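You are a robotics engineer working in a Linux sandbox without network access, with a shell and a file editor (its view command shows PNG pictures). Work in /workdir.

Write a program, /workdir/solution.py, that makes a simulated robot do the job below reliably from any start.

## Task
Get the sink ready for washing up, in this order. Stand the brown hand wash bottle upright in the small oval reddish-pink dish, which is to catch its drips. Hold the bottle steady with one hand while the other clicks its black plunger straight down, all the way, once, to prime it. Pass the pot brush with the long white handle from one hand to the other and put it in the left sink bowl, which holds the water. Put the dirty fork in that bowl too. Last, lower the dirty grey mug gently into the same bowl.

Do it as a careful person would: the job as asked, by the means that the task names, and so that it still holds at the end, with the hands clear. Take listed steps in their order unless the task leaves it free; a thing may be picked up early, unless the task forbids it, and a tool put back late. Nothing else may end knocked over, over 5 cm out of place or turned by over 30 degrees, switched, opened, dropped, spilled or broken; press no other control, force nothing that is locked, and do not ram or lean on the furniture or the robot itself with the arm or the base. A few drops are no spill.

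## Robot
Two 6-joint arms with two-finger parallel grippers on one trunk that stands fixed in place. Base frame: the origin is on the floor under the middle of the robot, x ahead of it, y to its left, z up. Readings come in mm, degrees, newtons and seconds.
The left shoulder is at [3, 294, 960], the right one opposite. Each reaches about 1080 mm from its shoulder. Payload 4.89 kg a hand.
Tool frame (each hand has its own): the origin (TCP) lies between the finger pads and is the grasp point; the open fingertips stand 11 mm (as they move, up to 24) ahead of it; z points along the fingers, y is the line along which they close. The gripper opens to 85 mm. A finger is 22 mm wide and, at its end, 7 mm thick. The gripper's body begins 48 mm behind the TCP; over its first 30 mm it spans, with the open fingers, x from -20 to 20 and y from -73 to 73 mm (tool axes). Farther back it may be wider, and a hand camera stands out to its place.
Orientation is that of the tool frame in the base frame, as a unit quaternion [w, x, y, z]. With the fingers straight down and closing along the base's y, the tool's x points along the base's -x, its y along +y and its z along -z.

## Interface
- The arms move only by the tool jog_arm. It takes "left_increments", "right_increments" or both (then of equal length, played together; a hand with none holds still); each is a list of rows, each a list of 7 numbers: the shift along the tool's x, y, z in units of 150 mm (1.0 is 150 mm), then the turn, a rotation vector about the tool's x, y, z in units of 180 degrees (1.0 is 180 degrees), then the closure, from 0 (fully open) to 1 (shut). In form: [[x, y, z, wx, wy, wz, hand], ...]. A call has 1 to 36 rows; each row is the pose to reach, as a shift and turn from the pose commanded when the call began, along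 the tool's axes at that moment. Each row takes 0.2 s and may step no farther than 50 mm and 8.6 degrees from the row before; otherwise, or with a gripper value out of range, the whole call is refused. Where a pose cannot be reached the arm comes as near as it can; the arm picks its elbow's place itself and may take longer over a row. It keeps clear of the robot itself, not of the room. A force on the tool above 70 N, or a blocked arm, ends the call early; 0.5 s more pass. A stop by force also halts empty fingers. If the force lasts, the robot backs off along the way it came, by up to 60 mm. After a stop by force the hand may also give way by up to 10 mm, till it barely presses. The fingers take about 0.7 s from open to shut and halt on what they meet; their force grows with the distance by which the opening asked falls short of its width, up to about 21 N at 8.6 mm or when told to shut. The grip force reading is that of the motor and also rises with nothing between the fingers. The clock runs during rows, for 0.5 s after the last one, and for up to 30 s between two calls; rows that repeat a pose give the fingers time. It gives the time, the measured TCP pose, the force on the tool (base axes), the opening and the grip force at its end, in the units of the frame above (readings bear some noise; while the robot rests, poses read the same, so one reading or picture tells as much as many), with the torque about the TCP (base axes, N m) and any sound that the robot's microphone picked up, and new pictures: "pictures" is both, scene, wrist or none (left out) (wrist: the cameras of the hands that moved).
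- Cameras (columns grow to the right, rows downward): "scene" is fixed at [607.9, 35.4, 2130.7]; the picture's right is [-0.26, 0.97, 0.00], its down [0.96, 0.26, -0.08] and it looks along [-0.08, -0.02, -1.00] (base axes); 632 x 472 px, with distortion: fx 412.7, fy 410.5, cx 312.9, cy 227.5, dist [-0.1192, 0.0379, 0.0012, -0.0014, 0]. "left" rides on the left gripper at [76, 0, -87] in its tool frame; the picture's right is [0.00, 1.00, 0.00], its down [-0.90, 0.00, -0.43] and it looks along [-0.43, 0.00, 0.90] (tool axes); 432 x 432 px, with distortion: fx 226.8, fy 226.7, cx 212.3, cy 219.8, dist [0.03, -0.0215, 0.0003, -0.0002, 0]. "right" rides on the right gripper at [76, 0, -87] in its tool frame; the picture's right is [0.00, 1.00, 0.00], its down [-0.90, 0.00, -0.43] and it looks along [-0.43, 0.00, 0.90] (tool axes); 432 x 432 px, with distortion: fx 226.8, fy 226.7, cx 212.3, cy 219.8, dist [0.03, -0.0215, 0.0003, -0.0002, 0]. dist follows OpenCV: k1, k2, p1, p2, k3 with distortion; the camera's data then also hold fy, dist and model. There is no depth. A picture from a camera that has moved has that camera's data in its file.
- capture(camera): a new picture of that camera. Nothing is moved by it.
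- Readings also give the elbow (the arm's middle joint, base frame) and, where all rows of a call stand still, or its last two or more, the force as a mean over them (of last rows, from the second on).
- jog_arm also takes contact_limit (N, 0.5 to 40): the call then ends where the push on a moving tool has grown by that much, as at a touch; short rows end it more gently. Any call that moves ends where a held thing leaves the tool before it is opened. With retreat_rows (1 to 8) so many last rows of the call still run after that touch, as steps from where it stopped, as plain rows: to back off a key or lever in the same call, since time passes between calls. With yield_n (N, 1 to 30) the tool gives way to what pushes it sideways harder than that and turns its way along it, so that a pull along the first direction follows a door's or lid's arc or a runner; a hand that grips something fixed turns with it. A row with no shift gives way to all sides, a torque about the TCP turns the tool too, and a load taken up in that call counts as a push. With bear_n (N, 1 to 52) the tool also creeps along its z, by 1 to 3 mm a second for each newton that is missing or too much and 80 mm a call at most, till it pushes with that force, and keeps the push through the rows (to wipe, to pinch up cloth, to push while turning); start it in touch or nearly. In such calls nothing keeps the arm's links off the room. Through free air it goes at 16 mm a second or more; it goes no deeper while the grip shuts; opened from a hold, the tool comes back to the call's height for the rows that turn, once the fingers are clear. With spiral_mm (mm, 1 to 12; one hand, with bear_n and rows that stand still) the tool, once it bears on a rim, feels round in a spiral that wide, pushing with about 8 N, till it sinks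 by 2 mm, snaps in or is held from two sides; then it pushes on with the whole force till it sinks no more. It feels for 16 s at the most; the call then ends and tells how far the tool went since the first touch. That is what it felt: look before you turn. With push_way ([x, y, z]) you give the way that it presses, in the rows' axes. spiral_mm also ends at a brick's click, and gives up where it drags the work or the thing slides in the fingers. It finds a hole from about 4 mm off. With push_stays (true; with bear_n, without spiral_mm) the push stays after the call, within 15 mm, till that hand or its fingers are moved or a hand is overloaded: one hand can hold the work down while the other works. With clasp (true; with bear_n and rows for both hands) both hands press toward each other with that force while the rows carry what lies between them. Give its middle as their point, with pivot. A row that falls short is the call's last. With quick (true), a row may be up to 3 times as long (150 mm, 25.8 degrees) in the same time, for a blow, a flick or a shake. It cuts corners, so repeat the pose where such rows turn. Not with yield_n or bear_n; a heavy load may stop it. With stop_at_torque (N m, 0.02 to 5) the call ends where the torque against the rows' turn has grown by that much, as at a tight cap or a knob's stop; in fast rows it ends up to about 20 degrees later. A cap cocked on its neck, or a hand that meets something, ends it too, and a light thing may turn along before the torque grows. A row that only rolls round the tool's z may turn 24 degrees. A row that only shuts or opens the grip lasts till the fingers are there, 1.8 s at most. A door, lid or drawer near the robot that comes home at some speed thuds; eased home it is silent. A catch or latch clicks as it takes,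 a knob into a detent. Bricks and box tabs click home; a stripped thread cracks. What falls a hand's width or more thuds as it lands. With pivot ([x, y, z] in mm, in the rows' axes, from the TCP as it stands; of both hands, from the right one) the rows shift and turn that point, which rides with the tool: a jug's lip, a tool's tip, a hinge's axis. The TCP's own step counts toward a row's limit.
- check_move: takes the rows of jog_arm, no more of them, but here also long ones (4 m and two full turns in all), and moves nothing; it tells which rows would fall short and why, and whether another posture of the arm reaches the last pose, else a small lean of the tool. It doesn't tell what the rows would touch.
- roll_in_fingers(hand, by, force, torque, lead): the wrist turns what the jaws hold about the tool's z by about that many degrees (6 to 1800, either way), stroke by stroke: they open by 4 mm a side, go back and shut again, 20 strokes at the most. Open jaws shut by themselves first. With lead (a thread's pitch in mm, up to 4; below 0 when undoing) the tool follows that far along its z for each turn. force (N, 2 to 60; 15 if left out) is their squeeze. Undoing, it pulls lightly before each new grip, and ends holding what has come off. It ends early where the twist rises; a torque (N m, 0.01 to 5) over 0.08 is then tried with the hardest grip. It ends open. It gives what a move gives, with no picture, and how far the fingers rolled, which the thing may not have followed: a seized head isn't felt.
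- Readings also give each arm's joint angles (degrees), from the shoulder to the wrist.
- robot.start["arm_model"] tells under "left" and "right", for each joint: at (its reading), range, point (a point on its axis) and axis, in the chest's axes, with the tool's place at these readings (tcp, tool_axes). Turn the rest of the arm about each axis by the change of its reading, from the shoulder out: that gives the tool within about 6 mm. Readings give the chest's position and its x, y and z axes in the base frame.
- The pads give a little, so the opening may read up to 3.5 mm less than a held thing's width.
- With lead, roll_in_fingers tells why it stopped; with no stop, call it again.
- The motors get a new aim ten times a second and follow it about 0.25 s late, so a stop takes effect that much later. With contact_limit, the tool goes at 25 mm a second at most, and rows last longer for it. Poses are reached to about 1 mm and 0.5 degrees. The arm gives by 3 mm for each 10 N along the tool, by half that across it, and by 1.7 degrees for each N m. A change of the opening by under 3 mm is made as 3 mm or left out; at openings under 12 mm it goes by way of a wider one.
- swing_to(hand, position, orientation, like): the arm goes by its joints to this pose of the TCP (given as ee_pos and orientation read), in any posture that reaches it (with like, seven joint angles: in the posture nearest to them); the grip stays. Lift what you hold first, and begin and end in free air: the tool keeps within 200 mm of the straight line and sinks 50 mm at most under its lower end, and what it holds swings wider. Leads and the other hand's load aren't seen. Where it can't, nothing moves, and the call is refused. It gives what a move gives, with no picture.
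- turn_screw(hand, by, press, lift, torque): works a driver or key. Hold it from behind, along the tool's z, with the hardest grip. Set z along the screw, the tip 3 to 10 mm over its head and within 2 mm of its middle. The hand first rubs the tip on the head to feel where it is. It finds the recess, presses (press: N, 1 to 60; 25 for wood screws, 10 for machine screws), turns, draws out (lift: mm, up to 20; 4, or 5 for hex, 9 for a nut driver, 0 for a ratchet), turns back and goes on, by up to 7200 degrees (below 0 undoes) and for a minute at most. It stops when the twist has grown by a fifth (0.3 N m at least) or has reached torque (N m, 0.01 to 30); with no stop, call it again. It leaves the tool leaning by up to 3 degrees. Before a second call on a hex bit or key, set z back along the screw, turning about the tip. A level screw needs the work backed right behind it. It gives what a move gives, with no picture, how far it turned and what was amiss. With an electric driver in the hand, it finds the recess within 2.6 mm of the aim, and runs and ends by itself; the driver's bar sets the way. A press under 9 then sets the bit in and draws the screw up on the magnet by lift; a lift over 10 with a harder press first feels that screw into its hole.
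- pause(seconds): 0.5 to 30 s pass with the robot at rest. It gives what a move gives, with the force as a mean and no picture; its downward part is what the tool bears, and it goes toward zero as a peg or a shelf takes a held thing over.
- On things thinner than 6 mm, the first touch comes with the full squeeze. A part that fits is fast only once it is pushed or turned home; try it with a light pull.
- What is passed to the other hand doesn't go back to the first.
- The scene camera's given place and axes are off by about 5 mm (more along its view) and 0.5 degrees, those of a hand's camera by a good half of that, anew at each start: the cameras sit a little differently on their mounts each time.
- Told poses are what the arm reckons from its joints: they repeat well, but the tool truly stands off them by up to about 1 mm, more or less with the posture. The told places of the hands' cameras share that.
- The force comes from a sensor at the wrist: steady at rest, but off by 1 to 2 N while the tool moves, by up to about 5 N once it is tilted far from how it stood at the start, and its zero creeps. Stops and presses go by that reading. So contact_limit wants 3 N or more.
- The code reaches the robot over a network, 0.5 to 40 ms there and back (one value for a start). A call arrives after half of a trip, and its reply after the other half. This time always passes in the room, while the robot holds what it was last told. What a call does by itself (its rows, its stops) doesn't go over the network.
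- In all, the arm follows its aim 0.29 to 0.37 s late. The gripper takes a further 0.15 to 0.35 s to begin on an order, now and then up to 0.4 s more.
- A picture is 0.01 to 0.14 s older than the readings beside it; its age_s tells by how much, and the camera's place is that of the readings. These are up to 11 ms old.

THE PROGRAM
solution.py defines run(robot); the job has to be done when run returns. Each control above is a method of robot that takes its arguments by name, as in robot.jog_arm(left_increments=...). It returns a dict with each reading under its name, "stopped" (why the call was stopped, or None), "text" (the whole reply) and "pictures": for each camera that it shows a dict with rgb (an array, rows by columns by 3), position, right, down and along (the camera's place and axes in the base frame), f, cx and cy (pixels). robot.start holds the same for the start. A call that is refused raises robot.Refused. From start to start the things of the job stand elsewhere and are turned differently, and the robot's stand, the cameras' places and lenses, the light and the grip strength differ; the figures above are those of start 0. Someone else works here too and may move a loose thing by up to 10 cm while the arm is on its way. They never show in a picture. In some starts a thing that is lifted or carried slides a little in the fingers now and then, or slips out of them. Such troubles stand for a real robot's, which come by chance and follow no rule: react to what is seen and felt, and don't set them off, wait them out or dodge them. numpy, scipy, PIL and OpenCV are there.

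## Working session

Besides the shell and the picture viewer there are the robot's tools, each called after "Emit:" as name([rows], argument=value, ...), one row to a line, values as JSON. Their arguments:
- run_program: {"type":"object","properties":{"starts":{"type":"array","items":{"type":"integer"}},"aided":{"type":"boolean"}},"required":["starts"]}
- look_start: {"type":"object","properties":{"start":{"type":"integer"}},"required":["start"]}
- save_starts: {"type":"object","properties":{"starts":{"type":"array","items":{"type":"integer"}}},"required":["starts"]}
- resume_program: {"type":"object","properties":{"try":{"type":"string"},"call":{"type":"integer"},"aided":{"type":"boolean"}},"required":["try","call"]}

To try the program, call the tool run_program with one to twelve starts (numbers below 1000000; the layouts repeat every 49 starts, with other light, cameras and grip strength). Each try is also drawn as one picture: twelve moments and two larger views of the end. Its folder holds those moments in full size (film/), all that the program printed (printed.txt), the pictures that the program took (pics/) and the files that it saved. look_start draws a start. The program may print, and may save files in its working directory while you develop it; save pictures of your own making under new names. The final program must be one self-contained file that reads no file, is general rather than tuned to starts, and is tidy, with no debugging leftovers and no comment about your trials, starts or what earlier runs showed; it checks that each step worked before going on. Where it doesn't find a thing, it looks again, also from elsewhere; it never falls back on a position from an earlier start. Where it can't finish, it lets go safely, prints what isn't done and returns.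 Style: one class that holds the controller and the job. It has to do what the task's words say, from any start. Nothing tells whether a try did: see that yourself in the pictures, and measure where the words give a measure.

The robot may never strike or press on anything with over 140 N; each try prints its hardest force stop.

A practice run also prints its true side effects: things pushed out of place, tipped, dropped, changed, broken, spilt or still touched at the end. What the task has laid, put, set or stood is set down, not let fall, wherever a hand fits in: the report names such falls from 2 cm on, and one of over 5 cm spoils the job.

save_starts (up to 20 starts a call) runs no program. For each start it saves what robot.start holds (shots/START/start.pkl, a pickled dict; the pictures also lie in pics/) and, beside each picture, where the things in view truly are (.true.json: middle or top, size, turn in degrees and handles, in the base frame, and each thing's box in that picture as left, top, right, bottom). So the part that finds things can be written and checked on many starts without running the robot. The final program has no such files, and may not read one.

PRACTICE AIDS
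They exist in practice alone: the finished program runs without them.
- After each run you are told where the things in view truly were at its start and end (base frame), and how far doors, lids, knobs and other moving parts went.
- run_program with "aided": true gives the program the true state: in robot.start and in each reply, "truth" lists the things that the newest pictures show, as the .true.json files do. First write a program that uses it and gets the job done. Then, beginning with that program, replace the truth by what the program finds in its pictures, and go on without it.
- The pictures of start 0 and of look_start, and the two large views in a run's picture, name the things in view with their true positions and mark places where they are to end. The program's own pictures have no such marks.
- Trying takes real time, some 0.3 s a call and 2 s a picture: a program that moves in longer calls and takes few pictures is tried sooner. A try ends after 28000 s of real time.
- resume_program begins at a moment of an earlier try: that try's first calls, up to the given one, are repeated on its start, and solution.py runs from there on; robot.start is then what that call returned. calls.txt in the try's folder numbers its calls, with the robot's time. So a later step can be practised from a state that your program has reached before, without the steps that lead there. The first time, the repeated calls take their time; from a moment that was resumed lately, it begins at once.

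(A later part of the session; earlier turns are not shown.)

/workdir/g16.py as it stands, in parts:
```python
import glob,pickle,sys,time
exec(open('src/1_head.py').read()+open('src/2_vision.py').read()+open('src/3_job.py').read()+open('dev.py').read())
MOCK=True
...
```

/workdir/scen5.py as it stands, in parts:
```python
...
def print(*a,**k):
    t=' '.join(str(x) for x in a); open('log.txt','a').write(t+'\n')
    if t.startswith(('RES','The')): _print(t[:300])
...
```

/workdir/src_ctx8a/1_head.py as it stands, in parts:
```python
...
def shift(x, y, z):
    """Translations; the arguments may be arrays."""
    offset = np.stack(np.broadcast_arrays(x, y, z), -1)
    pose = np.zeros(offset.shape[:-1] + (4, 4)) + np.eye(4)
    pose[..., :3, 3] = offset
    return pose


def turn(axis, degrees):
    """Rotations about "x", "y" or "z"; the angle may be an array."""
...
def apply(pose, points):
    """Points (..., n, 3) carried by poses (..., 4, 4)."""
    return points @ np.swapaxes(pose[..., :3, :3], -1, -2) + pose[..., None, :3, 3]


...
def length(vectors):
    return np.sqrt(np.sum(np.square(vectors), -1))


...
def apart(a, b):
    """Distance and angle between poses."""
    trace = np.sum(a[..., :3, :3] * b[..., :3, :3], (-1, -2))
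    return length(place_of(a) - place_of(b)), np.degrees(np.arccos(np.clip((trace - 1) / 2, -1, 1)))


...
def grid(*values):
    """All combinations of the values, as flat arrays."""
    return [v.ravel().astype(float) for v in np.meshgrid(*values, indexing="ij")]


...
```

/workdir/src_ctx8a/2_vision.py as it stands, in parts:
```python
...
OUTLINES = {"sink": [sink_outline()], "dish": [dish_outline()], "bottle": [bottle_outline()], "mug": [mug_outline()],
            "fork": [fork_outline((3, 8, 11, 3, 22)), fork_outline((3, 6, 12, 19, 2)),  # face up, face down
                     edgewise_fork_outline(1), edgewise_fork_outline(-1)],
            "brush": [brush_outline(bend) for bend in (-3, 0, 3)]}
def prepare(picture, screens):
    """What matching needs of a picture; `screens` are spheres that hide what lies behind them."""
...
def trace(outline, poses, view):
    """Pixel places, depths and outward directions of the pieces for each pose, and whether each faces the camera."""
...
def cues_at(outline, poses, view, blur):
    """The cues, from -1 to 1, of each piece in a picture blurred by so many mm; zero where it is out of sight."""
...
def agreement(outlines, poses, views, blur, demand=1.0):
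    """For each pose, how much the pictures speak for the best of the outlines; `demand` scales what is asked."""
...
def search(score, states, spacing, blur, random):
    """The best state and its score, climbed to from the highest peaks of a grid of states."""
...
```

Emit:
run_program(starts=[1,2,3,4,5,6,130,136], aided=true)

```text
start 1: the program ran to its end; ended at 264 s after 82 calls; force stops 0; side effects: none; picture: runs/041_start1/film.png
truly, at the start (base frame, mm): hand wash bottle middle [1022.0, 382.0, 1007.0], turned 124.0 degrees; trinket dish middle [478.0, 496.0, 919.0], turned 108.0 degrees; black hand wash pump middle [1024.0, 383.0, 1122.0], slid to -0.0 (shut 0.0, open 12.0); pot brush middle [739.0, -272.0, 770.0], turned 12.0 degrees; left sink bowl top [738.0, 205.0, 751.0], turned -90.0 degrees; dirty fork middle [472.0, -209.0, 921.0], turned -91.0 degrees; dirty mug middle [526.0, 955.0, 957.0], turned 27.0 degrees
truly, at the end (base frame, mm): hand wash bottle middle [478.0, 491.0, 1007.0], turned -163.0 degrees; trinket dish middle [478.0, 496.0, 919.0], turned 108.0 degrees; pot brush middle [773.0, 275.0, 802.0], turned -126.0 degrees; left sink bowl top [738.0, 205.0, 751.0], turned -90.0 degrees; dirty fork middle [472.0, -209.0, 921.0], turned -91.0 degrees; dirty mug middle [526.0, 955.0, 957.0], turned 27.0 degrees; cutlery holder middle [814.0, 505.0, 995.0], turned -90.0 degrees; grey hand soap pump middle [1001.0, 280.0, 1078.0], slid to -0.0 (shut 0.0, open 12.0); hand soap bottle middle [1003.0, 281.0, 984.0], turned -63.0 degrees; dish rack middle [805.0, 626.0, 1012.0], turned -90.0 degrees; baking pan middle [922.0, 595.0, 1120.0], turned -90.0 degrees; dish rack drip tray middle [805.0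, 626.0, 918.0], turned -90.0 degrees; mixing bowl middle [961.0, 562.0, 1010.0], turned -89.0 degrees; silicone scrubber middle [1081.0, 340.0, 1163.0], turned -90.0 degrees; dish cloth middle [1085.0, 325.0, 1154.0], its own corners [[1033.0, 409.0, 1150.0], [1040.0, 240.0, 1151.0], [1046.0, 238.0, 1157.0], [1035.0, 406.0, 1157.0]], 53% lying open; pull-down spray head middle [780.0, -153.0, 1108.0], slid to -0.0 (shut 0.0, open 60.0)
truly, parts that move: black hand wash pump slides from 0 (shut) to 12 (open) mm: -0 at the start, -0 to -0 on the way, -0 at the end; grey hand soap pump slides from 0 (shut) to 12 (open) mm: -0 at the start, -0 to -0 on the way, -0 at the end; pull-down spray head slides from 0 (shut) to 60 (open) mm: -0 at the start, -0 to -0 on the way, -0 at the end; utensil drawer slides from 0 (shut) to 400 (open) mm: 0 at the start, 0 to 0 on the way, 0 at the end; soap dispenser pump slides from 0 (shut) to 14 (open) mm: -0 at the start, -0 to -0 on the way, -0 at the end; tap spout turns from 0 (shut) to -75 (open) degrees: 0 at the start, 0 to 0 on the way, 0 at the end; tap heat collar turns from 0 (shut) to 60 (open) degrees: 0 at the start, 0 to 0 on the way, 0 at the end; tap lever turns from 0 (shut) to 40 (open) degrees: 0 at the start, 0 to 0 on the way, 0 at the end
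The brush has slipped from the right hand.

start 2: the program crashed; ended at 381 s after 143 calls; force stops 0; side effects: sink brush is still touched; sink brush went back to the first hand; picture: runs/041_start2/film.png
truly, at the start (base frame, mm): hand wash bottle middle [831.0, 50.0, 1007.0], turned 129.0 degrees; trinket dish middle [293.0, 152.0, 919.0], turned 88.0 degrees; black hand wash pump middle [833.0, 51.0, 1122.0], slid to -0.0 (shut 0.0, open 12.0); pot brush middle [589.0, -622.0, 770.0], turned 12.0 degrees; left sink bowl top [588.0, -145.0, 751.0], turned -90.0 degrees; dirty fork middle [286.0, -364.0, 921.0], turned -76.0 degrees; dirty mug middle [329.0, 512.0, 957.0], turned 80.0 degrees
truly, at the end (base frame, mm): hand wash bottle middle [297.0, 161.0, 1007.0], turned 108.0 degrees; trinket dish middle [293.0, 152.0, 919.0], turned 88.0 degrees; black hand wash pump middle [299.0, 162.0, 1122.0], slid to -0.0 (shut 0.0, open 12.0); pot brush middle [491.0, -85.0, 1110.0], turned -98.0 degrees; left sink bowl top [588.0, -145.0, 751.0], turned -90.0 degrees; dirty fork middle [286.0, -364.0, 921.0], turned -76.0 degrees; dirty mug middle [329.0, 512.0, 957.0], turned 80.0 degrees; cutlery holder middle [664.0, 155.0, 995.0], turned -90.0 degrees; grey hand soap pump middle [851.0, -70.0, 1078.0], slid to -0.0 (shut 0.0, open 12.0); dish rack middle [655.0, 276.0, 1012.0], turned -90.0 degrees; baking pan middle [772.0, 245.0, 1120.0], turned -90.0 degrees; dish rack drip tray middle [655.0, 276.0, 918.0], turned -90.0 degrees; hand soap bottle middle [853.0, -69.0, 984.0], turned -63.0 degrees; silicone scrubber middle [931.0, -10.0, 1163.0], turned -90.0 degrees; dish cloth middle [935.0, -25.0, 1154.0], its own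 corners [[882.0, 59.0, 1150.0], [889.0, -110.0, 1151.0], [895.0, -112.0, 1157.0], [885.0, 56.0, 1157.0]], 53% lying open
truly, parts that move: black hand wash pump slides from 0 (shut) to 12 (open) mm: -0 at the start, -0 to -0 on the way, -0 at the end; pull-down spray head slides from 0 (shut) to 60 (open) mm: -0 at the start, -0 to -0 on the way, -0 at the end; tap spout turns from 0 (shut) to -75 (open) degrees: 0 at the start, 0 to 0 on the way, 0 at the end; utensil drawer slides from 0 (shut) to 400 (open) mm: 0 at the start, 0 to 0 on the way, 0 at the end; grey hand soap pump slides from 0 (shut) to 12 (open) mm: -0 at the start, -0 to -0 on the way, -0 at the end; tap heat collar turns from 0 (shut) to 60 (open) degrees: 0 at the start, 0 to 0 on the way, 0 at the end; tap lever turns from 0 (shut) to 40 (open) degrees: 0 at the start, 0 to 0 on the way, 0 at the end; soap dispenser pump slides from 0 (shut) to 14 (open) mm: -0 at the start, -0 to -0 on the way, -0 at the end
Traceback (most recent call last):
  File "solution.py", line 1596, in run
    job=DataJob(Spy(robot)); job.run()
                             ~~~~~~~^^
  File "solution.py", line 1572, in run
    self.park(taker)
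    ~~~~~~~~~^^^^^^^
  File "solution.py", line 946, in park
    raise RuntimeError(f"the {hand} arm found no way back to its side")
RuntimeError: the left arm found no way back to its side

start 3: the program ran to its end; ended at 421 s after 160 calls; force stops 0; side effects: sink brush went back to the first hand; picture: runs/041_start3/film.png
truly, at the start (base frame, mm): hand wash bottle middle [893.0, 37.0, 1007.0], turned -49.0 degrees; trinket dish middle [401.0, 319.0, 919.0], turned 18.0 degrees; black hand wash pump middle [891.0, 35.0, 1122.0], slid to -0.0 (shut 0.0, open 12.0); pot brush middle [639.0, -622.0, 770.0], turned 12.0 degrees; left sink bowl top [638.0, -145.0, 751.0], turned -90.0 degrees; dirty fork middle [350.0, -400.0, 921.0], turned -90.0 degrees; dirty mug middle [431.0, 572.0, 957.0], turned 92.0 degrees
truly, at the end (base frame, mm): hand wash bottle middle [400.0, 325.0, 1007.0], turned 6.0 degrees; trinket dish middle [401.0, 319.0, 919.0], turned 18.0 degrees; black hand wash pump middle [400.0, 322.0, 1122.0], slid to -0.0 (shut 0.0, open 12.0); pot brush middle [419.0, -27.0, 934.0], turned 91.0 degrees; left sink bowl top [638.0, -145.0, 751.0], turned -90.0 degrees; dirty fork middle [350.0, -400.0, 921.0], turned -90.0 degrees; dirty mug middle [431.0, 572.0, 957.0], turned 92.0 degrees; cutlery holder middle [714.0, 155.0, 995.0], turned -90.0 degrees
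truly, parts that move: black hand wash pump slides from 0 (shut) to 12 (open) mm: -0 at the start, -0 to -0 on the way, -0 at the end; pull-down spray head slides from 0 (shut) to 60 (open) mm: -0 at the start, -0 to -0 on the way, -0 at the end; utensil drawer slides from 0 (shut) to 400 (open) mm: 0 at the start, 0 to 0 on the way, 0 at the end; grey hand soap pump slides from 0 (shut) to 12 (open) mm: -0 at the start, -0 to -0 on the way, -0 at the end; tap spout turns from 0 (shut) to -75 (open) degrees: 0 at the start, 0 to 0 on the way, 0 at the end; soap dispenser pump slides from 0 (shut) to 14 (open) mm: -0 at the start, -0 to -0 on the way, -0 at the end; tap lever turns from 0 (shut) to 40 (open) degrees: 0 at the start, 0 to 0 on the way, 0 at the end; tap heat collar turns from 0 (shut) to 60 (open) degrees: 0 at the start, 0 to 0 on the way, 0 at the end

start 4: the program ran to its end; ended at 409 s after 157 calls; force stops 0; side effects: sink brush went back to the first hand; picture: runs/041_start4/film.png
truly, at the start (base frame, mm): hand wash bottle middle [865.0, 98.0, 1007.0], turned -71.0 degrees; trinket dish middle [375.0, 423.0, 919.0], turned -124.0 degrees; black hand wash pump middle [863.0, 97.0, 1122.0], slid to -0.0 (shut 0.0, open 12.0); pot brush middle [639.0, -572.0, 770.0], turned 12.0 degrees; left sink bowl top [638.0, -95.0, 751.0], turned -90.0 degrees; dirty fork middle [354.0, -380.0, 921.0], turned -87.0 degrees; dirty mug middle [362.0, 588.0, 957.0], turned 172.0 degrees
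truly, at the end (base frame, mm): hand wash bottle middle [376.0, 421.0, 1007.0], turned -65.0 degrees; trinket dish middle [375.0, 423.0, 919.0], turned -124.0 degrees; black hand wash pump middle [373.0, 420.0, 1122.0], slid to -0.0 (shut 0.0, open 12.0); pot brush middle [420.0, 19.0, 934.0], turned 92.0 degrees; left sink bowl top [638.0, -95.0, 751.0], turned -90.0 degrees; dirty fork middle [354.0, -380.0, 921.0], turned -87.0 degrees; dirty mug middle [362.0, 588.0, 957.0], turned 172.0 degrees; cutlery holder middle [714.0, 205.0, 995.0], turned -90.0 degrees
truly, parts that move: black hand wash pump slides from 0 (shut) to 12 (open) mm: -0 at the start, -0 to -0 on the way, -0 at the end; pull-down spray head slides from 0 (shut) to 60 (open) mm: -0 at the start, -0 to -0 on the way, -0 at the end; utensil drawer slides from 0 (shut) to 400 (open) mm: 0 at the start, 0 to 0 on the way, 0 at the end; grey hand soap pump slides from 0 (shut) to 12 (open) mm: -0 at the start, -0 to -0 on the way, -0 at the end; tap spout turns from 0 (shut) to -75 (open) degrees: 0 at the start, 0 to 0 on the way, 0 at the end; soap dispenser pump slides from 0 (shut) to 14 (open) mm: -0 at the start, -0 to -0 on the way, -0 at the end; tap lever turns from 0 (shut) to 40 (open) degrees: 0 at the start, 0 to 0 on the way, 0 at the end; tap heat collar turns from 0 (shut) to 60 (open) degrees: 0 at the start, 0 to 0 on the way, 0 at the end

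start 5: the program ran to its end; ended at 393 s after 148 calls; force stops 1, the hardest at 80 N; side effects: sink brush went back to the first hand; picture: runs/041_start5/film.png
truly, at the start (base frame, mm): hand wash bottle middle [831.0, 141.0, 1007.0], turned 86.0 degrees; trinket dish middle [346.0, 378.0, 919.0], turned -31.0 degrees; black hand wash pump middle [834.0, 141.0, 1122.0], slid to -0.0 (shut 0.0, open 12.0); pot brush middle [589.0, -522.0, 770.0], turned 12.0 degrees; left sink bowl top [588.0, -45.0, 751.0], turned -90.0 degrees; dirty fork middle [317.0, -509.0, 921.0], turned 94.0 degrees; dirty mug middle [363.0, 523.0, 957.0], turned 88.0 degrees; tap spout middle [746.0, -298.0, 1314.0], turned to 0.0 degrees (shut 0.0, open -75.0); pull-down spray head middle [630.0, -403.0, 1108.0], slid to -0.0 (shut 0.0, open 60.0)
truly, at the end (base frame, mm): hand wash bottle middle [341.0, 373.0, 1007.0], turned 144.0 degrees; trinket dish middle [346.0, 378.0, 919.0], turned -31.0 degrees; black hand wash pump middle [343.0, 375.0, 1122.0], slid to -0.0 (shut 0.0, open 12.0); pot brush middle [369.0, 74.0, 934.0], turned 92.0 degrees; left sink bowl top [588.0, -45.0, 751.0], turned -90.0 degrees; dirty fork middle [317.0, -509.0, 921.0], turned 94.0 degrees; dirty mug middle [363.0, 523.0, 957.0], turned 88.0 degrees; cutlery holder middle [664.0, 255.0, 995.0], turned -90.0 degrees
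truly, parts that move: black hand wash pump slides from 0 (shut) to 12 (open) mm: -0 at the start, -0 to -0 on the way, -0 at the end; tap spout turns from 0 (shut) to -75 (open) degrees: 0 at the start, 0 to 0 on the way, 0 at the end; pull-down spray head slides from 0 (shut) to 60 (open) mm: -0 at the start, -0 to -0 on the way, -0 at the end; utensil drawer slides from 0 (shut) to 400 (open) mm: 0 at the start, 0 to 0 on the way, 0 at the end; grey hand soap pump slides from 0 (shut) to 12 (open) mm: -0 at the start, -0 to -0 on the way, -0 at the end; soap dispenser pump slides from 0 (shut) to 14 (open) mm: -0 at the start, -0 to -0 on the way, -0 at the end; tap heat collar turns from 0 (shut) to 60 (open) degrees: 0 at the start, 0 to 0 on the way, 0 at the end; tap lever turns from 0 (shut) to 40 (open) degrees: 0 at the start, 0 to 0 on the way, 0 at the end

start 6: the program ran to its end; ended at 434 s after 157 calls; force stops 0; side effects: sink brush went back to the first hand; picture: runs/041_start6/film.png
truly, at the start (base frame, mm): hand wash bottle middle [819.0, 98.0, 1007.0], turned -61.0 degrees; trinket dish middle [303.0, 279.0, 919.0], turned 80.0 degrees; black hand wash pump middle [817.0, 97.0, 1122.0], slid to -0.0 (shut 0.0, open 12.0); pot brush middle [589.0, -572.0, 770.0], turned 12.0 degrees; left sink bowl top [588.0, -95.0, 751.0], turned -90.0 degrees; dirty fork middle [277.0, -141.0, 921.0], turned 93.0 degrees; dirty mug middle [326.0, 567.0, 957.0], turned -135.0 degrees
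truly, at the end (base frame, mm): hand wash bottle middle [303.0, 285.0, 1007.0], turned -64.0 degrees; trinket dish middle [303.0, 279.0, 919.0], turned 80.0 degrees; black hand wash pump middle [301.0, 284.0, 1122.0], slid to -0.0 (shut 0.0, open 12.0); pot brush middle [368.0, 18.0, 934.0], turned 92.0 degrees; left sink bowl top [588.0, -95.0, 751.0], turned -90.0 degrees; dirty fork middle [277.0, -141.0, 921.0], turned 93.0 degrees; dirty mug middle [326.0, 567.0, 957.0], turned -135.0 degrees; cutlery holder middle [664.0, 205.0, 995.0], turned -90.0 degrees
truly, parts that move: black hand wash pump slides from 0 (shut) to 12 (open) mm: -0 at the start, -0 to -0 on the way, -0 at the end; pull-down spray head slides from 0 (shut) to 60 (open) mm: -0 at the start, -0 to -0 on the way, -0 at the end; tap spout turns from 0 (shut) to -75 (open) degrees: 0 at the start, 0 to 0 on the way, 0 at the end; utensil drawer slides from 0 (shut) to 400 (open) mm: 0 at the start, 0 to 0 on the way, 0 at the end; grey hand soap pump slides from 0 (shut) to 12 (open) mm: -0 at the start, -0 to -0 on the way, -0 at the end; soap dispenser pump slides from 0 (shut) to 14 (open) mm: -0 at the start, -0 to -0 on the way, -0 at the end; tap lever turns from 0 (shut) to 40 (open) degrees: 0 at the start, 0 to 0 on the way, 0 at the end; tap heat collar turns from 0 (shut) to 60 (open) degrees: 0 at the start, 0 to 0 on the way, 0 at the end

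start 130: the program ran to its end; ended at 423 s after 159 calls; force stops 0; side effects: sink brush went back to the first hand; picture: runs/041_start130/film.png
truly, at the start (base frame, mm): hand wash bottle middle [865.0, 42.0, 1007.0], turned -9.0 degrees; trinket dish middle [355.0, 181.0, 919.0], turned 63.0 degrees; black hand wash pump middle [865.0, 39.0, 1122.0], slid to -0.0 (shut 0.0, open 12.0); pot brush middle [589.0, -622.0, 770.0], turned 12.0 degrees; left sink bowl top [588.0, -145.0, 751.0], turned -90.0 degrees; dirty fork middle [297.0, -326.0, 921.0], turned -77.0 degrees; dirty mug middle [308.0, 429.0, 957.0], turned -122.0 degrees; cutlery holder middle [664.0, 155.0, 995.0], turned -90.0 degrees
truly, at the end (base frame, mm): hand wash bottle middle [353.0, 188.0, 1007.0], turned 46.0 degrees; trinket dish middle [355.0, 181.0, 919.0], turned 63.0 degrees; black hand wash pump middle [355.0, 186.0, 1122.0], slid to -0.0 (shut 0.0, open 12.0); pot brush middle [371.0, -42.0, 934.0], turned 90.0 degrees; left sink bowl top [588.0, -145.0, 751.0], turned -90.0 degrees; dirty fork middle [297.0, -326.0, 921.0], turned -77.0 degrees; dirty mug middle [308.0, 429.0, 957.0], turned -122.0 degrees; cutlery holder middle [664.0, 155.0, 995.0], turned -90.0 degrees
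truly, parts that move: black hand wash pump slides from 0 (shut) to 12 (open) mm: -0 at the start, -0 to -0 on the way, -0 at the end; pull-down spray head slides from 0 (shut) to 60 (open) mm: -0 at the start, -0 to -0 on the way, -0 at the end; tap spout turns from 0 (shut) to -75 (open) degrees: 0 at the start, 0 to 0 on the way, 0 at the end; utensil drawer slides from 0 (shut) to 400 (open) mm: 0 at the start, 0 to 0 on the way, 0 at the end; grey hand soap pump slides from 0 (shut) to 12 (open) mm: -0 at the start, -0 to -0 on the way, -0 at the end; soap dispenser pump slides from 0 (shut) to 14 (open) mm: -0 at the start, -0 to -0 on the way, -0 at the end; tap lever turns from 0 (shut) to 40 (open) degrees: 0 at the start, 0 to 0 on the way, 0 at the end; tap heat collar turns from 0 (shut) to 60 (open) degrees: 0 at the start, 0 to 0 on the way, 0 at the end

start 136: the program ran to its end; ended at 435 s after 159 calls; force stops 0; side effects: sink brush went back to the first hand; picture: runs/041_start136/film.png
truly, at the start (base frame, mm): hand wash bottle middle [958.0, 26.0, 1007.0], turned 163.0 degrees; trinket dish middle [402.0, 177.0, 919.0], turned -73.0 degrees; black hand wash pump middle [959.0, 28.0, 1122.0], slid to -0.0 (shut 0.0, open 12.0); pot brush middle [689.0, -622.0, 770.0], turned 12.0 degrees; left sink bowl top [688.0, -145.0, 751.0], turned -90.0 degrees; dirty fork middle [400.0, -400.0, 921.0], turned -90.0 degrees; dirty mug middle [398.0, 538.0, 957.0], turned 90.0 degrees
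truly, at the end (base frame, mm): hand wash bottle middle [403.0, 184.0, 1007.0], turned 149.0 degrees; trinket dish middle [402.0, 177.0, 919.0], turned -73.0 degrees; black hand wash pump middle [405.0, 186.0, 1122.0], slid to -0.0 (shut 0.0, open 12.0); pot brush middle [473.0, -27.0, 934.0], turned 90.0 degrees; left sink bowl top [688.0, -145.0, 751.0], turned -90.0 degrees; dirty fork middle [400.0, -400.0, 921.0], turned -90.0 degrees; dirty mug middle [398.0, 538.0, 957.0], turned 90.0 degrees; cutlery holder middle [764.0, 155.0, 995.0], turned -90.0 degrees; dish rack middle [755.0, 276.0, 1012.0], turned -90.0 degrees
truly, parts that move: black hand wash pump slides from 0 (shut) to 12 (open) mm: -0 at the start, -0 to -0 on the way, -0 at the end; utensil drawer slides from 0 (shut) to 400 (open) mm: 0 at the start, 0 to 0 on the way, 0 at the end; grey hand soap pump slides from 0 (shut) to 12 (open) mm: -0 at the start, -0 to -0 on the way, -0 at the end; pull-down spray head slides from 0 (shut) to 60 (open) mm: -0 at the start, -0 to -0 on the way, -0 at the end; tap spout turns from 0 (shut) to -75 (open) degrees: 0 at the start, 0 to 0 on the way, 0 at the end; soap dispenser pump slides from 0 (shut) to 14 (open) mm: -0 at the start, -0 to -0 on the way, -0 at the end; tap lever turns from 0 (shut) to 40 (open) degrees: 0 at the start, 0 to 0 on the way, 0 at the end; tap heat collar turns from 0 (shut) to 60 (open) degrees: 0 at the start, 0 to 0 on the way, 0 at the end
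```

```bash
cd /workdir && cp solution_v8.py solution.py; ls runs/041*/hd_*.pkl | wc -l; tail -14 runs/041_start2/log.txt | cut -c1-220; echo; grep -B3 -A3 "NOT OK" runs/041_start5/log.txt | cut -c1-240 | head -20; grep -B4 "SUM lost" runs/041_start1/log.txt | cut -c1-220
```

```text
98
chest position: [0.2, -0.2, 960.2]
chest axes: [[1.0, 0.0, -0.0001], [0.0, 1.0, 0.0], [0.0001, 0.0, 1.0]]
   route left margin 30 FAILED 2.7s
   route left margin 20 FAILED 2.7s
   route left margin 12 FAILED 2.7s
   route left margin 12 FAILED 2.7s
   route left margin 30 FAILED 2.6s
   route left margin 20 FAILED 2.7s
   route left margin 12 FAILED 2.7s
   route left margin 12 FAILED 2.7s
   route left margin 30 FAILED 2.5s
   route left margin 20 FAILED 2.8s
   route left margin 12 FAILED 2.5s
   route left margin 12 FAILED 2.7s

   lowered True [-6.5 -4.1 -0.3]
#50 t117.1 R play<set_fingers<release<put_down n2  p[ 340.8  374.2 1084.9] F[ 1.3  1.2 -2.7] M[0.43, -0.02, 0.12] w43.9 g0.1  
#51 t119.6 R play<follow<line<back_off n9  p[ 343.2  317.3 1094.2] F[ 0.2  3.4 -2.2] M[0.27, -0.09, -0.11] w43.9 g0.0 stopped in row 9 (left hand): the force on the tool passed its limit at 80 N (the readings are from after the stop) (hand 
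SUM !!! NOT OK 51 right 28 7 stopped in row 9 (left hand): the force on the tool passed its limit at 80 N (the readings are from after the stop) (hand on the other arm); the commanded pose is now the measured one
t: 119.6
left_ee_pos: [242.3, 274.9, 1122.8]
left_orientation: [0.335, -0.281, 0.894, 0.095]
#80 t259.7 R play<set_fingers n2  p[ 624.4  237.8 1013.1] F[1.5 0.9 0.4] M[-0.14, 0.21, 0.01] w0.0 g25.6  
#81 t261.2 L play<set_fingers n2  p[ 661.3  301.3 1014.6] F[ 0.5 -0.3 -0.5] M[0.04, 0.1, -0.04] w40.4 g0.1  ['heard: thud']
#82 t263.7 L play<follow<line<back_off n9  p[ 669.   317.  1097.7] F[0.5 0.  0.2] M[0.0, 0.08, -0.02] w40.4 g0.1  
The brush has slipped from the right hand.
SUM lost brush call 82 w 0.0 at [-110.2   31.   996. ] yaw -119 tilt 10
```

```bash
cd /workdir && cat > hd.py <<'E'
import pickle,glob,numpy as np,cv2
src=''.join(open(f'/workdir/src/{f}').read() for f in ('1_head.py','2_vision.py','3_job.py'))
exec(src)
np.set_printoptions(precision=1,suppress=True,linewidth=200)
def files(name,run='041'):
    return [f for f in sorted(glob.glob(f'/workdir/runs/{run}*/hd_*.pkl')) if pickle.load(open(f,'rb'))['name']==name]
def load(f):
    d=pickle.load(open(f,'rb')); d['V']=[prepare(p,d['screens']) for p in d['pics']]; d['f']=f.split('/runs/')[-1][9:-4].replace('/hd_',':'); return d
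def undist(p):
    K=np.array([[p['f'],0,p['cx']],[0,p['fy'],p['cy']],[0,0,1]]); return cv2.undistort(np.ascontiguousarray(p['rgb']),K,np.array(p['dist']))
def overlay(d,i,poses,outline=None):
    im=undist(d['pics'][i]).copy(); v=d['V'][i]; o=OUTLINES[d['name']][len(OUTLINES[d['name']])//2] if outline is None else outline
    for P,col in poses:
        px,dep,n,sh=trace(o,(d['tool']@P)[None],v); c=cues_at(o,(d['tool']@P)[None],v,1.0)[0]
        for k in np.flatnonzero(c[:,4]!=0): cv2.circle(im,(int(round(px[0,0,k])),int(round(px[1,0,k]))),1,col,-1)
    cv2.putText(im,d['f'],(3,12),0,0.45,(255,255,0),1)
    return im
def sheet(ims,cols,path='/workdir/v/sheet.png',scale=1):
    ims=ims+[np.zeros_like(ims[0])]*(-len(ims)%cols); M=np.vstack([np.hstack(ims[i:i+cols]) for i in range(0,len(ims),cols)])
    cv2.imwrite(path,cv2.resize(M,None,fx=scale,fy=scale,interpolation=cv2.INTER_AREA)[...,::-1])
E
cat > h1.py <<'E'
from hd import *
F=files('brush'); ims=[]
for f in F[0::9][:8]:
    d=load(f); ims+=[overlay(d,i,[(d['true'],(0,255,0))]) for i in (0,1)]
sheet(ims,4,scale=0.9)
for f in F[::2]:
    d=load(f); P=d['tool']@d['true']; t=d['t']
    c=np.linalg.inv(P)@np.r_[t['centre'],1]
    print(d['f'],'droop',round(np.degrees(np.arcsin(-P[2,0]))),'tilt',t['tilt'],'c',c[:3],'w',d['width'],[round(float(agreement(OUTLINES['brush'],P[None],[v],b)[0]),1) for v in d['V'] for b in (0.8,3)])
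E
python3 h1.py
```

```text
1:070 droop 0 tilt 11 c [-11.2   4.5   3.6] w 8.4 [-3.6, 2.6, -6.4, -1.2]
130:079 droop 0 tilt 12 c [-4.   8.2  6. ] w 12.8 [-4.7, 2.5, -1.3, 5.9]
130:095 droop 9 tilt 19 c [-4.   9.   5.9] w 11.5 [-3.5, 3.3, -0.9, 5.8]
130:113 droop 17 tilt 26 c [-3.9 10.3  4.4] w 11.5 [-6.0, 1.2, -4.2, 2.9]
130:131 droop 26 tilt 36 c [-8.1 10.2  6.7] w 10.8 [-10.6, -3.5, -3.0, 3.6]
130:149 droop 36 tilt 49 c [-13.6   9.9   7. ] w 10.4 [-6.5, -3.0, -3.1, 0.5]
136:079 droop 0 tilt 15 c [-3.8  8.7  6. ] w 12.4 [-3.4, 1.8, -3.5, 2.3]
136:096 droop 12 tilt 22 c [-3.2  8.4  5.5] w 12.1 [-4.4, -0.3, -3.0, 3.6]
136:114 droop 18 tilt 28 c [-4.6  7.1  5.3] w 12.1 [-5.3, -1.4, -0.3, 4.8]
136:132 droop 24 tilt 33 c [-3.8  8.2  5. ] w 11.6 [-5.6, -0.7, 2.2, 5.0]
136:150 droop 35 tilt 43 c [-4.1  8.5  4.9] w 11.6 [-2.6, 0.3, -2.4, 3.9]
2:079 droop 0 tilt 12 c [-1.8  7.4  5.6] w 12.8 [-5.3, 1.7, 1.2, 7.9]
2:096 droop 11 tilt 20 c [-0.8  8.1  5.1] w 12.8 [-5.4, -1.8, 1.0, 5.8]
2:114 droop 21 tilt 30 c [-1.6  9.5  4.3] w 12.8 [-4.5, -3.9, 0.5, 6.2]
2:131 droop 33 tilt 40 c [-2.1  8.7  3.7] w 12.8 [-9.7, -5.9, 1.2, 3.3]
3:080 droop 0 tilt 12 c [-2.1  7.7  5.9] w 12.7 [-4.3, 1.4, -1.7, 4.9]
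3:097 droop 9 tilt 20 c [-1.6  8.5  4.7] w 12.1 [-4.4, -0.3, -0.7, 3.8]
3:115 droop 17 tilt 27 c [-1.7  9.8  4.6] w 12.1 [-5.6, 0.2, -0.7, 3.7]
3:133 droop 29 tilt 36 c [-3.1 12.1  5.3] w 11.2 [-10.4, -6.4, -3.6, 1.6]
3:151 droop 37 tilt 43 c [-3.2 12.2  5.6] w 11.2 [-12.1, -5.7, -2.2, 3.3]
4:078 droop 0 tilt 12 c [-3.2  8.2  5.9] w 12.7 [-5.0, 1.0, -0.3, 6.4]
4:094 droop 8 tilt 21 c [-3.6 10.2  4.7] w 12.3 [-1.0, 2.1, -4.4, 3.4]
4:112 droop 17 tilt 26 c [-4.5 10.3  4.3] w 12.0 [-1.8, 1.8, -1.1, 3.1]
4:130 droop 25 tilt 31 c [-4.5 12.2  6.1] w 11.2 [-1.9, 2.0, -3.7, 2.0]
4:148 droop 35 tilt 40 c [-4.6 12.5  5.2] w 11.6 [-7.0, -3.5, -4.2, 2.2]
5:071 droop 0 tilt 12 c [-2.1  8.5  6.1] w 12.8 [-2.3, 2.3, -0.7, 5.1]
5:088 droop 11 tilt 23 c [-1.8  9.8  4.1] w 12.0 [-1.1, 2.5, -5.0, 2.8]
5:105 droop 23 tilt 31 c [-2.7 10.8  4.2] w 11.5 [-0.5, 2.6, -5.0, 2.2]
5:123 droop 33 tilt 40 c [-2.7 11.6  3.4] w 12.0 [-7.7, -2.9, -3.7, 2.5]
5:140 droop 43 tilt 49 c [-3.2 11.2  3.6] w 12.4 [-5.6, -2.0, -4.9, 2.5]
6:079 droop 0 tilt 12 c [-3.6  8.   6.1] w 12.7 [-5.2, -0.9, -0.3, 2.1]
6:096 droop 8 tilt 19 c [-2.8  9.5  5.2] w 12.3 [-4.9, -0.8, -5.6, 3.6]
6:113 droop 18 tilt 27 c [-2.5 10.7  5.4] w 12.0 [-5.0, -0.8, -4.7, 1.3]
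6:132 droop 26 tilt 33 c [-4.3 11.9  4.5] w 12.0 [-10.0, -4.2, -6.0, 0.9]
6:149 droop 35 tilt 41 c [-3.3 11.2  4.5] w 12.0 [-7.7, -3.6, -7.7, -1.0]
```

View /workdir/v/sheet.png

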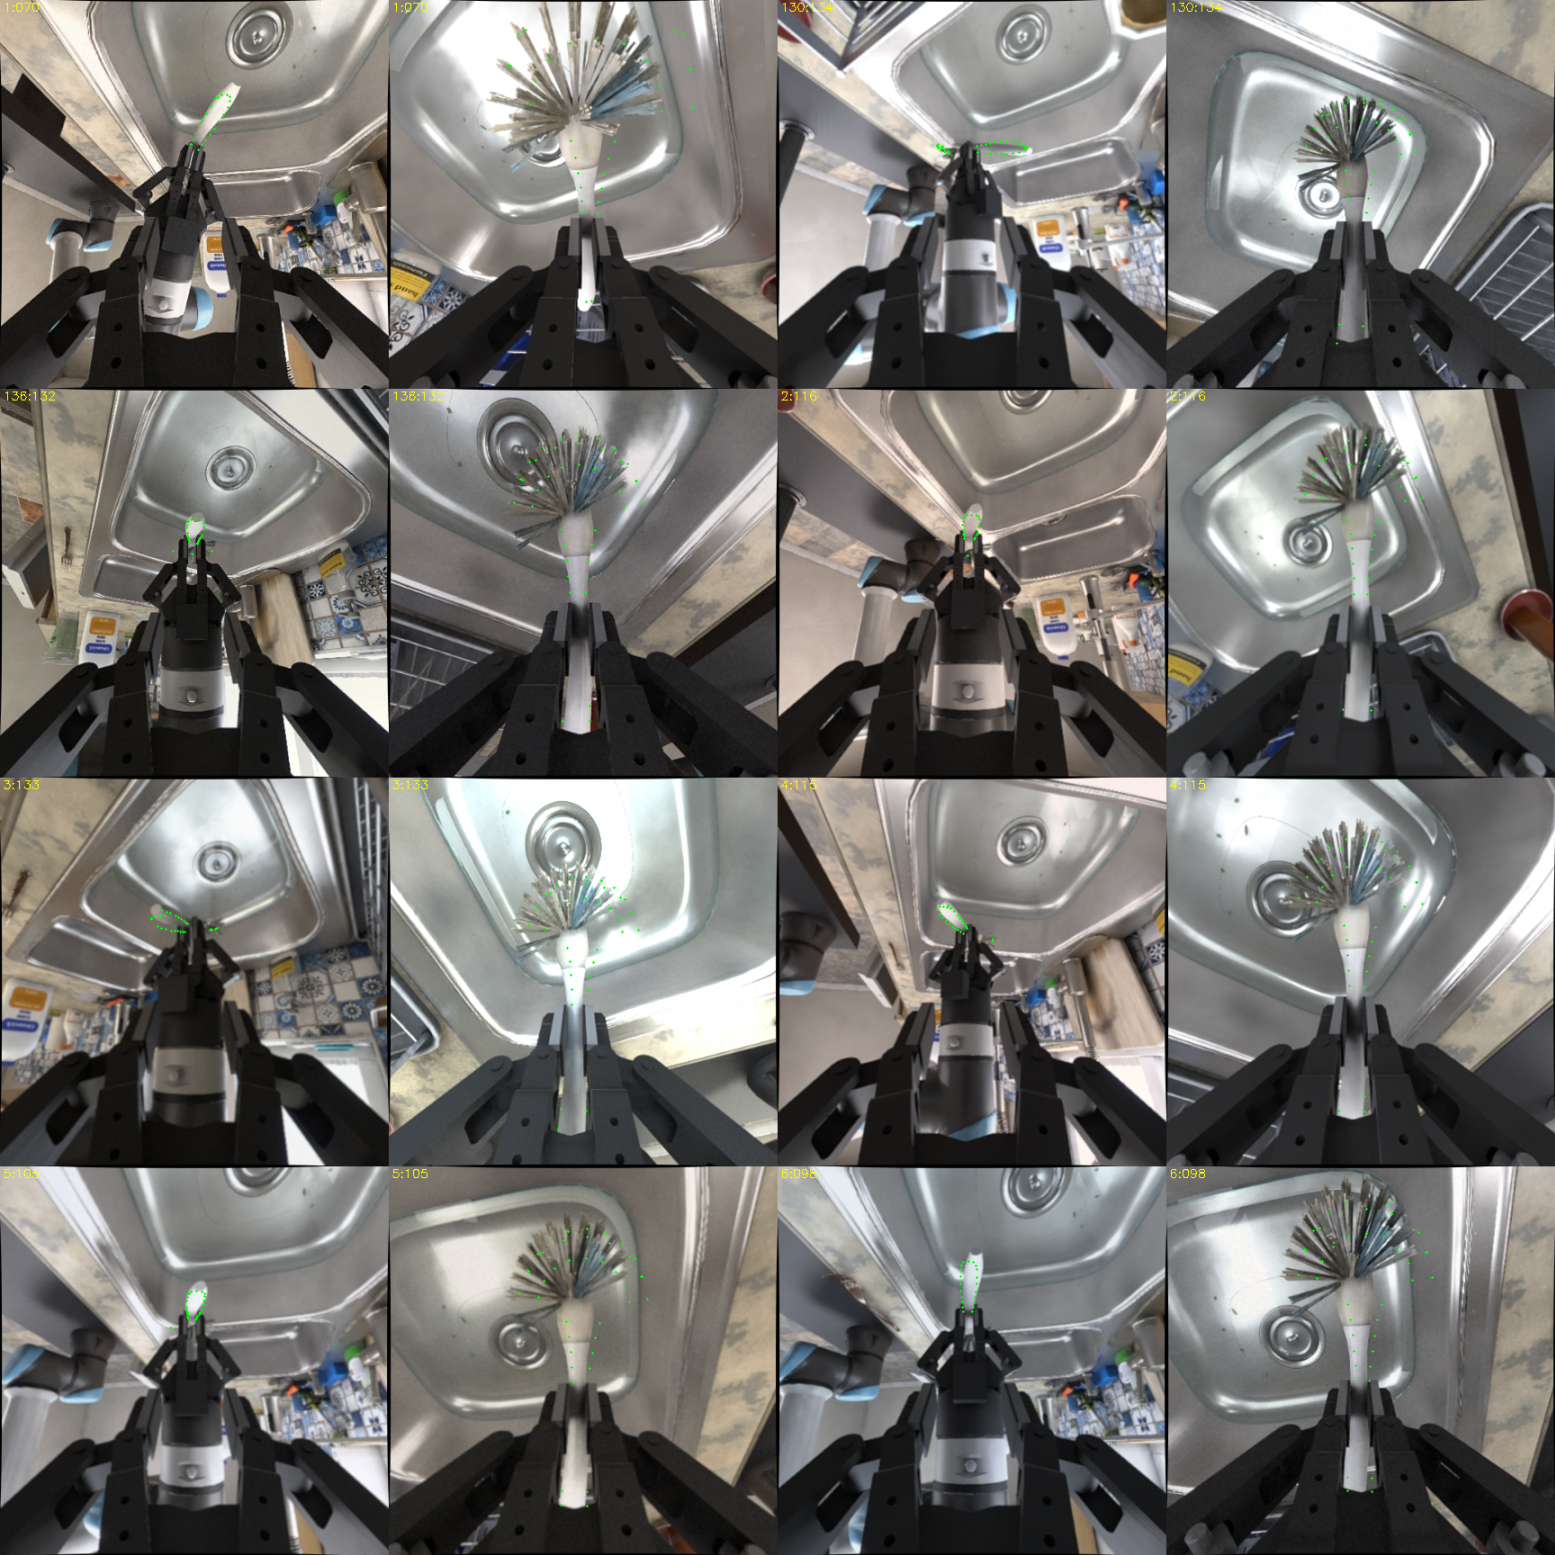

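```bash
cd /workdir; grep -B5 -A14 "NOT OK" runs/041_start2/log.txt | cut -c1-260 | grep -v "^left_mom\|^right_mom\|force:\|width" | head -24; grep -l "NOT OK" runs/0[23]*/log.txt 2>/dev/null | head
```

```text
#140 t376.4 L play<follow<line n7  p[ 495.6   -6.9 1124.4] F[ 2.8 12.4 -9.7] M[-1.31, 0.29, 0.08] w17.2 g34.8  
   off by 4.1 mm 2.3 deg q [ 13.3   8.6  93.5  93.6  41.6 -81. ] want [ 14.2   8.5  92.6  94.3  43.6 -79.2]
#141 t378.0 R play<set_fingers n2  p[ 481.4  -72.3 1124.4] F[-2.2 -9.7 10.4] M[2.0, 0.0, -0.37] w12.0 g35.1  
#142 t379.5 L play<set_fingers n2  p[ 496.    -6.5 1124.9] F[ 5.8 12.2 -9.1] M[-1.15, 0.33, -0.06] w39.7 g0.0  
#143 t380.8 L play<follow<line<back_off n9  p[ 499.9    3.2 1134.6] F[ 0.   6.5 -9.7] M[-0.35, -0.26, -0.11] w39.3 g0.0  
SUM !!! NOT OK 143 left 71 1 None
t: 380.8
left_ee_pos: [499.9, 3.2, 1134.6]
left_orientation: [0.167, 0.651, 0.643, -0.367]
left_joint angles: [12.6, 8.2, 0.0, 91.6, 90.8, 43.1, -82.0]
left_elbow: [117.9, 399.9, 1380.9]
left hand out of reach, approached as far as the arm can: row 3 (row 3: the arm would meet the other arm; short by 12.0 mm and 0.0 degrees)
right_ee_pos: [482.4, -71.0, 1124.9]
right_orientation: [-0.19, -0.635, 0.728, -0.177]
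runs/020_start30/log.txt
runs/020_start88/log.txt
runs/020_start93/log.txt
runs/021_start30/log.txt
runs/021_start84/log.txt
runs/021_start93/log.txt
runs/021_start94/log.txt
runs/022_start1/log.txt
runs/024_start100/log.txt
runs/029_start12/log.txt
```

```bash
cd /workdir && nproc && cat > hf.py <<'E'
import os; os.environ['OMP_NUM_THREADS']=os.environ['OPENBLAS_NUM_THREADS']='1'
import sys,time
from hd import *
from multiprocessing import Pool
cv2.setNumThreads(1)
name=sys.argv[1]; opt=dict(demand=0.5,blur=3.0,views=(0,1),prior=(20,3,15,20,8,30),run='041')
for a in sys.argv[2:]: k,v=a.split('='); opt[k]=eval(v)
def fit(name, views, tool, in_tool, random):
    def moved(s):
        return turn("y", s[:,3]) @ turn("z", s[:,4]) @ turn("x", s[:,5]) @ shift(*s.T[:3]) @ in_tool
    def score(s, blur):
        return agreement(OUTLINES[name], tool @ moved(s), views, blur, opt['demand']) - length(s / opt['prior'])
    sw=np.arange(-48,49,4) if name=='brush' else np.arange(-24,25,3)
    st=np.transpose(grid(np.arange(-40,41,5),0,np.arange(-15,16,5),sw,np.arange(-9,10,3) if name=='bottle' else (-4,0,4),0))
    s,v=search(score,st,(5,2,5,4,3,8),opt['blur'],random)
    return moved(s[None])[0],v,s
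def one(f):
    d=load(f); t0=time.process_time()
    I,v,s=fit(name,[d['V'][i] for i in opt['views']],d['tool'],d['believed'],np.random.default_rng(0))
    pts=np.array([[-78,0,0],[84,0,0.]]) if name=='brush' else np.array([[0,0,0.],[0,0,93]])
    T=d['tool']@d['true']; E=(apply(d['tool']@I,pts)-apply(T,pts))@T[:3,:3]; E0=(apply(d['tool']@d['believed'],pts)-apply(T,pts))@T[:3,:3]
    return dict(f=d['f'],file=f,I=I,v=v,s=s,E=E,E0=E0,ang=apart(I,d['true'])[1],t=time.process_time()-t0,tilt=np.degrees(np.arccos(np.clip((d['tool']@I)[2,2],-1,1))),ttilt=d['t']['tilt'],
                ce=(apply(d['tool']@I,pts[1:])[0]-d['t']['centre']))
if __name__=='__main__':
    R=Pool(8).map(one,files(name,opt['run'])); pickle.dump(R,open(f'v/hf_{name}.pkl','wb'))
    E=np.array([r['E'] for r in R]); med=np.median(E,0); print('median',med.ravel(),'mad',1.48*np.median(abs(E-med),0).ravel(),'time',np.mean([r['t'] for r in R]).round(1),'match min/med',np.min([r['v'] for r in R]).round(1),np.median([r['v'] for r in R]).round(1))
    if name=='brush':
        bad=[r for r in R if abs(r['E'][0]-med[0]).max()>8]
        for r in bad: print(r['f'],'v',round(r['v'],1),'E',r['E'].ravel(),'s',r['s'])
        print(len(bad),'of',len(R))
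    else:
        for r in R: print(r['f'],'v',round(r['v'],1),'foot',r['E'][0],'was',r['E0'][0],'centre-truth',r['ce'],'tilt',round(r['tilt']),r['ttilt'])
E
timeout 550 python3 hf.py brush; timeout 500 python3 hf.py bottle
```

```text
2
median [ 0.4  0.8 -5.7 -1.1  3.8 -5.9] mad [5.  3.2 5.3 4.7 5.6 7.4] time 0.5 match min/med 7.6 12.5
1:070 v 14.8 E [-16.9   1.8  -2.7 -20.2   7.6 -34.8] s [ -5.2  -0.6  23.  -11.6  -1.    2. ]
1:073 v 16.4 E [-16.9   1.9  -2.9 -20.7   7.8 -37.6] s [ -4.1  -2.1  24.3 -12.5  -0.2  -0.4]
130:116 v 15.5 E [  5.9 -10.6 -31.5   0.8   8.3   4.2] s [ -7.1  -3.9  13.7  -4.   -5.2 -13. ]
130:134 v 13.7 E [ -1.9  -2.5   5.4  -5.1   8.2 -24.9] s [ -8.2   1.2  10.  -36.6  -1.4   9. ]
130:149 v 7.6 E [ -7.    0.3  10.2  -9.7   3.6 -19. ] s [-10.6  -2.2   4.1 -46.3   1.2  -1.8]
130:152 v 8.0 E [-7.5 -4.5 10.4 -8.7  4.6 -7. ] s [-12.4   0.2  -2.2 -42.1  -0.9   0.6]
136:150 v 8.0 E [ 27.8  19.4 -19.7  20.7 -15.7 -51.5] s [ 39.3   2.8  27.  -46.2  10.3  21.1]
2:131 v 10.7 E [ 33.3  -0.7 -15.7  31.5  -0.5 -39.5] s [ 53.5   2.5  16.9 -41.8   1.8   6.4]
2:133 v 10.3 E [ 21.2  -1.2 -14.5  19.9   1.8 -34.5] s [ 40.6   1.   16.8 -40.4   0.8   3.6]
3:118 v 9.4 E [ 6.4 -2.7 38.6  1.7  3.7  0.6] s [  1.9  -0.1 -22.6 -31.   -0.2   3.4]
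3:133 v 10.0 E [  3.1 -19.3 -50.4  -8.4  12.5   0.4] s [-19.5   1.1  21.9 -11.3  -8.3  -5.7]
3:136 v 10.0 E [  7.1 -18.8 -50.   -5.7  13.6   4.1] s [-16.3  -0.6  20.9 -10.   -8.5  -8.6]
3:151 v 12.8 E [  3.2 -17.6 -45.6  -8.6  12.9   7. ] s [-18.    0.8  15.7 -18.3  -7.6  -7.5]
3:153 v 13.0 E [  3.4 -17.7 -45.5  -8.6  13.    7.6] s [-18.    0.7  15.4 -18.1  -7.7  -7.9]
4:151 v 9.2 E [-0.6 -7.6 -2.7 -2.8 11.  15.8] s [  0.9   2.2  -6.4 -28.3  -3.5   1.1]
5:140 v 10.3 E [ 2.1 -4.4 42.3 -4.8  6.8 -3. ] s [  3.1   0.5 -25.6 -58.9  -1.   -0.5]
5:142 v 8.6 E [-5.1 -5.7 39.6 -9.1  7.5  6.3] s [ -2.3   3.6 -25.4 -54.3   0.1 -13. ]
6:082 v 12.3 E [ 26.9   0.8  57.8   3.8   0.  -25.6] s [ 10.   -1.  -26.8 -31.    0.3   1.9]
6:116 v 12.3 E [  0.5   1.2 -14.5   0.2   6.2  -5. ] s [ -0.2  -1.3   9.5 -14.2   0.6   2.6]
6:132 v 11.7 E [  7.8 -16.  -39.7  -0.4  14.5   1.1] s [ -0.6  -1.7  21.2 -10.8  -7.8  -8.5]
6:134 v 11.2 E [  9.5 -16.5 -47.   -0.9  14.8   1. ] s [-2.7  2.1 25.1 -8.1 -8.1 -1.6]
6:149 v 9.7 E [ 7.2  0.2 30.9  3.3 12.9 -2.1] s [ 11.5  -0.9 -20.2 -45.9  -1.1 -15.5]
6:151 v 10.0 E [ 7.4  0.2 31.4  3.6 12.9 -1.4] s [ 11.7  -0.7 -20.8 -45.8  -1.2 -15.7]
23 of 70
median [-0.4 -3.9 -1.2 -0.7 -2.1 -1.3] mad [3.7 5.9 1.8 2.7 4.1 1.8] time 0.4 match min/med 15.7 21.4
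1:032 v 27.7 foot [10.8 -1.4 -6.6] was [48.7 10.7  5.4] centre-truth [ 1.6  3.  -0.3] tilt 13 12
1:037 v 20.9 foot [12.9  6.6 -7.5] was [-38.3 -18.1  38.5] centre-truth [ 3.   1.9 -1.9] tilt 20 22
130:031 v 21.5 foot [-5.3 -4.5 -0.6] was [-28.5 -29.   29.8] centre-truth [-2.2 -3.9 -2.6] tilt 14 15
130:036 v 22.9 foot [-3.8 -2.3 -0.9] was [ 5.1 -1.7 26.5] centre-truth [-2.5 -1.9 -1.5] tilt 2 2
130:041 v 19.9 foot [-5.8 -3.1 -2.5] was [-13.2   6.   24.3] centre-truth [-2.2 -4.3 -3.8] tilt 5 6
130:046 v 26.7 foot [-1.  -2.1 -0.4] was [-21.2 -11.4  13.7] centre-truth [-1.1 -0.1 -1.5] tilt 9 9
136:031 v 25.3 foot [-2.6 -8.6 -7. ] was [  5.1 -26.   23.9] centre-truth [-2.   0.  -1.7] tilt 7 8
136:036 v 23.4 foot [ -3.5 -10.1  -6. ] was [ -2.4 -19.7   5.3] centre-truth [-2.8  0.2 -0.2] tilt 4 5
136:041 v 26.5 foot [-2.9 -7.3 -7. ] was [ 11.  -20.1  17.6] centre-truth [-1.2  0.7 -1.3] tilt 7 7
136:046 v 25.8 foot [-1.4 -4.2 -7. ] was [ 12.4 -12.7  22.5] centre-truth [-0.3 -0.9 -0.4] tilt 7 7
2:031 v 23.3 foot [-2.7  4.4 -1.2] was [ -3.8 -12.4  25.6] centre-truth [-2.2 -2.3 -1.8] tilt 4 4
2:036 v 21.0 foot [-1.5  4.2 -1. ] was [-26.8  21.4  20.1] centre-truth [-1.2 -0.9 -2.2] tilt 12 13
2:041 v 23.5 foot [-0.1  3.7 -1.7] was [25.8  1.6 21.3] centre-truth [-1.6 -1.7 -2.4] tilt 9 9
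2:046 v 20.6 foot [ 0.1  1.3 -2.1] was [  9.8 -18.8   8.2] centre-truth [-1.4 -0.7 -3.1] tilt 7 8
3:032 v 24.4 foot [ 0.5 -7.3 -1.7] was [10.9 -5.   9.1] centre-truth [ 0.9 -8.7 -2.8] tilt 3 4
3:037 v 20.1 foot [-2.9 -7.6  0.1] was [-22.5  -7.1  23.1] centre-truth [-0.5 -4.2 -1.7] tilt 7 9
3:042 v 21.4 foot [  0.3 -11.7  -2.3] was [-17.1  -0.4  11.8] centre-truth [ 1.9 -8.1 -3.6] tilt 7 7
3:047 v 20.3 foot [ 0.1 -4.5  0.3] was [ 1.4 41.7 30.9] centre-truth [ 0.9 -3.2  0.2] tilt 18 16
4:031 v 17.5 foot [  6.8 -11.7  -0.9] was [ 10.3 -43.9  19.6] centre-truth [-1.3 -2.1 -3. ] tilt 13 16
4:036 v 19.4 foot [  8.4 -12.   -0.6] was [ 5.9 -6.7 18.5] centre-truth [-1.7 -3.7 -2.1] tilt 1 2
4:041 v 22.1 foot [ 5.9 -3.8  0.3] was [ 22.6 -36.6  27.6] centre-truth [ 1.1  0.1 -0.2] tilt 15 17
4:046 v 21.7 foot [ 9.6 -8.2 -0.9] was [27.4 -9.2 16.6] centre-truth [-0.3 -2.9 -2.1] tilt 9 11
5:033 v 18.3 foot [-0.7  3.6 -1.2] was [-16.8  12.8  23.4] centre-truth [-1.7 -0.9 -2.4] tilt 8 7
5:038 v 21.4 foot [-3.8  4.  -2.5] was [ 34.6 -27.5   9.3] centre-truth [-0.5 -1.6 -2.8] tilt 16 15
6:031 v 16.5 foot [0.6 2.1 1.7] was [-19.1  36.4  28.8] centre-truth [ 3.7  3.1 -1. ] tilt 15 14
6:036 v 21.3 foot [ 2.  -2.4  0.5] was [ 19.3 -12.9  21.4] centre-truth [-0.2 -0.2 -0.6] tilt 6 6
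6:041 v 19.6 foot [-6.9 -3.9 -4.7] was [  6.2 -17.2  13.3] centre-truth [-1.9  4.2 -6.1] tilt 7 6
6:046 v 15.7 foot [ 3.5 -4.8  1.5] was [-14.4  31.4  17.3] centre-truth [0.9 0.6 0. ] tilt 17 14
```

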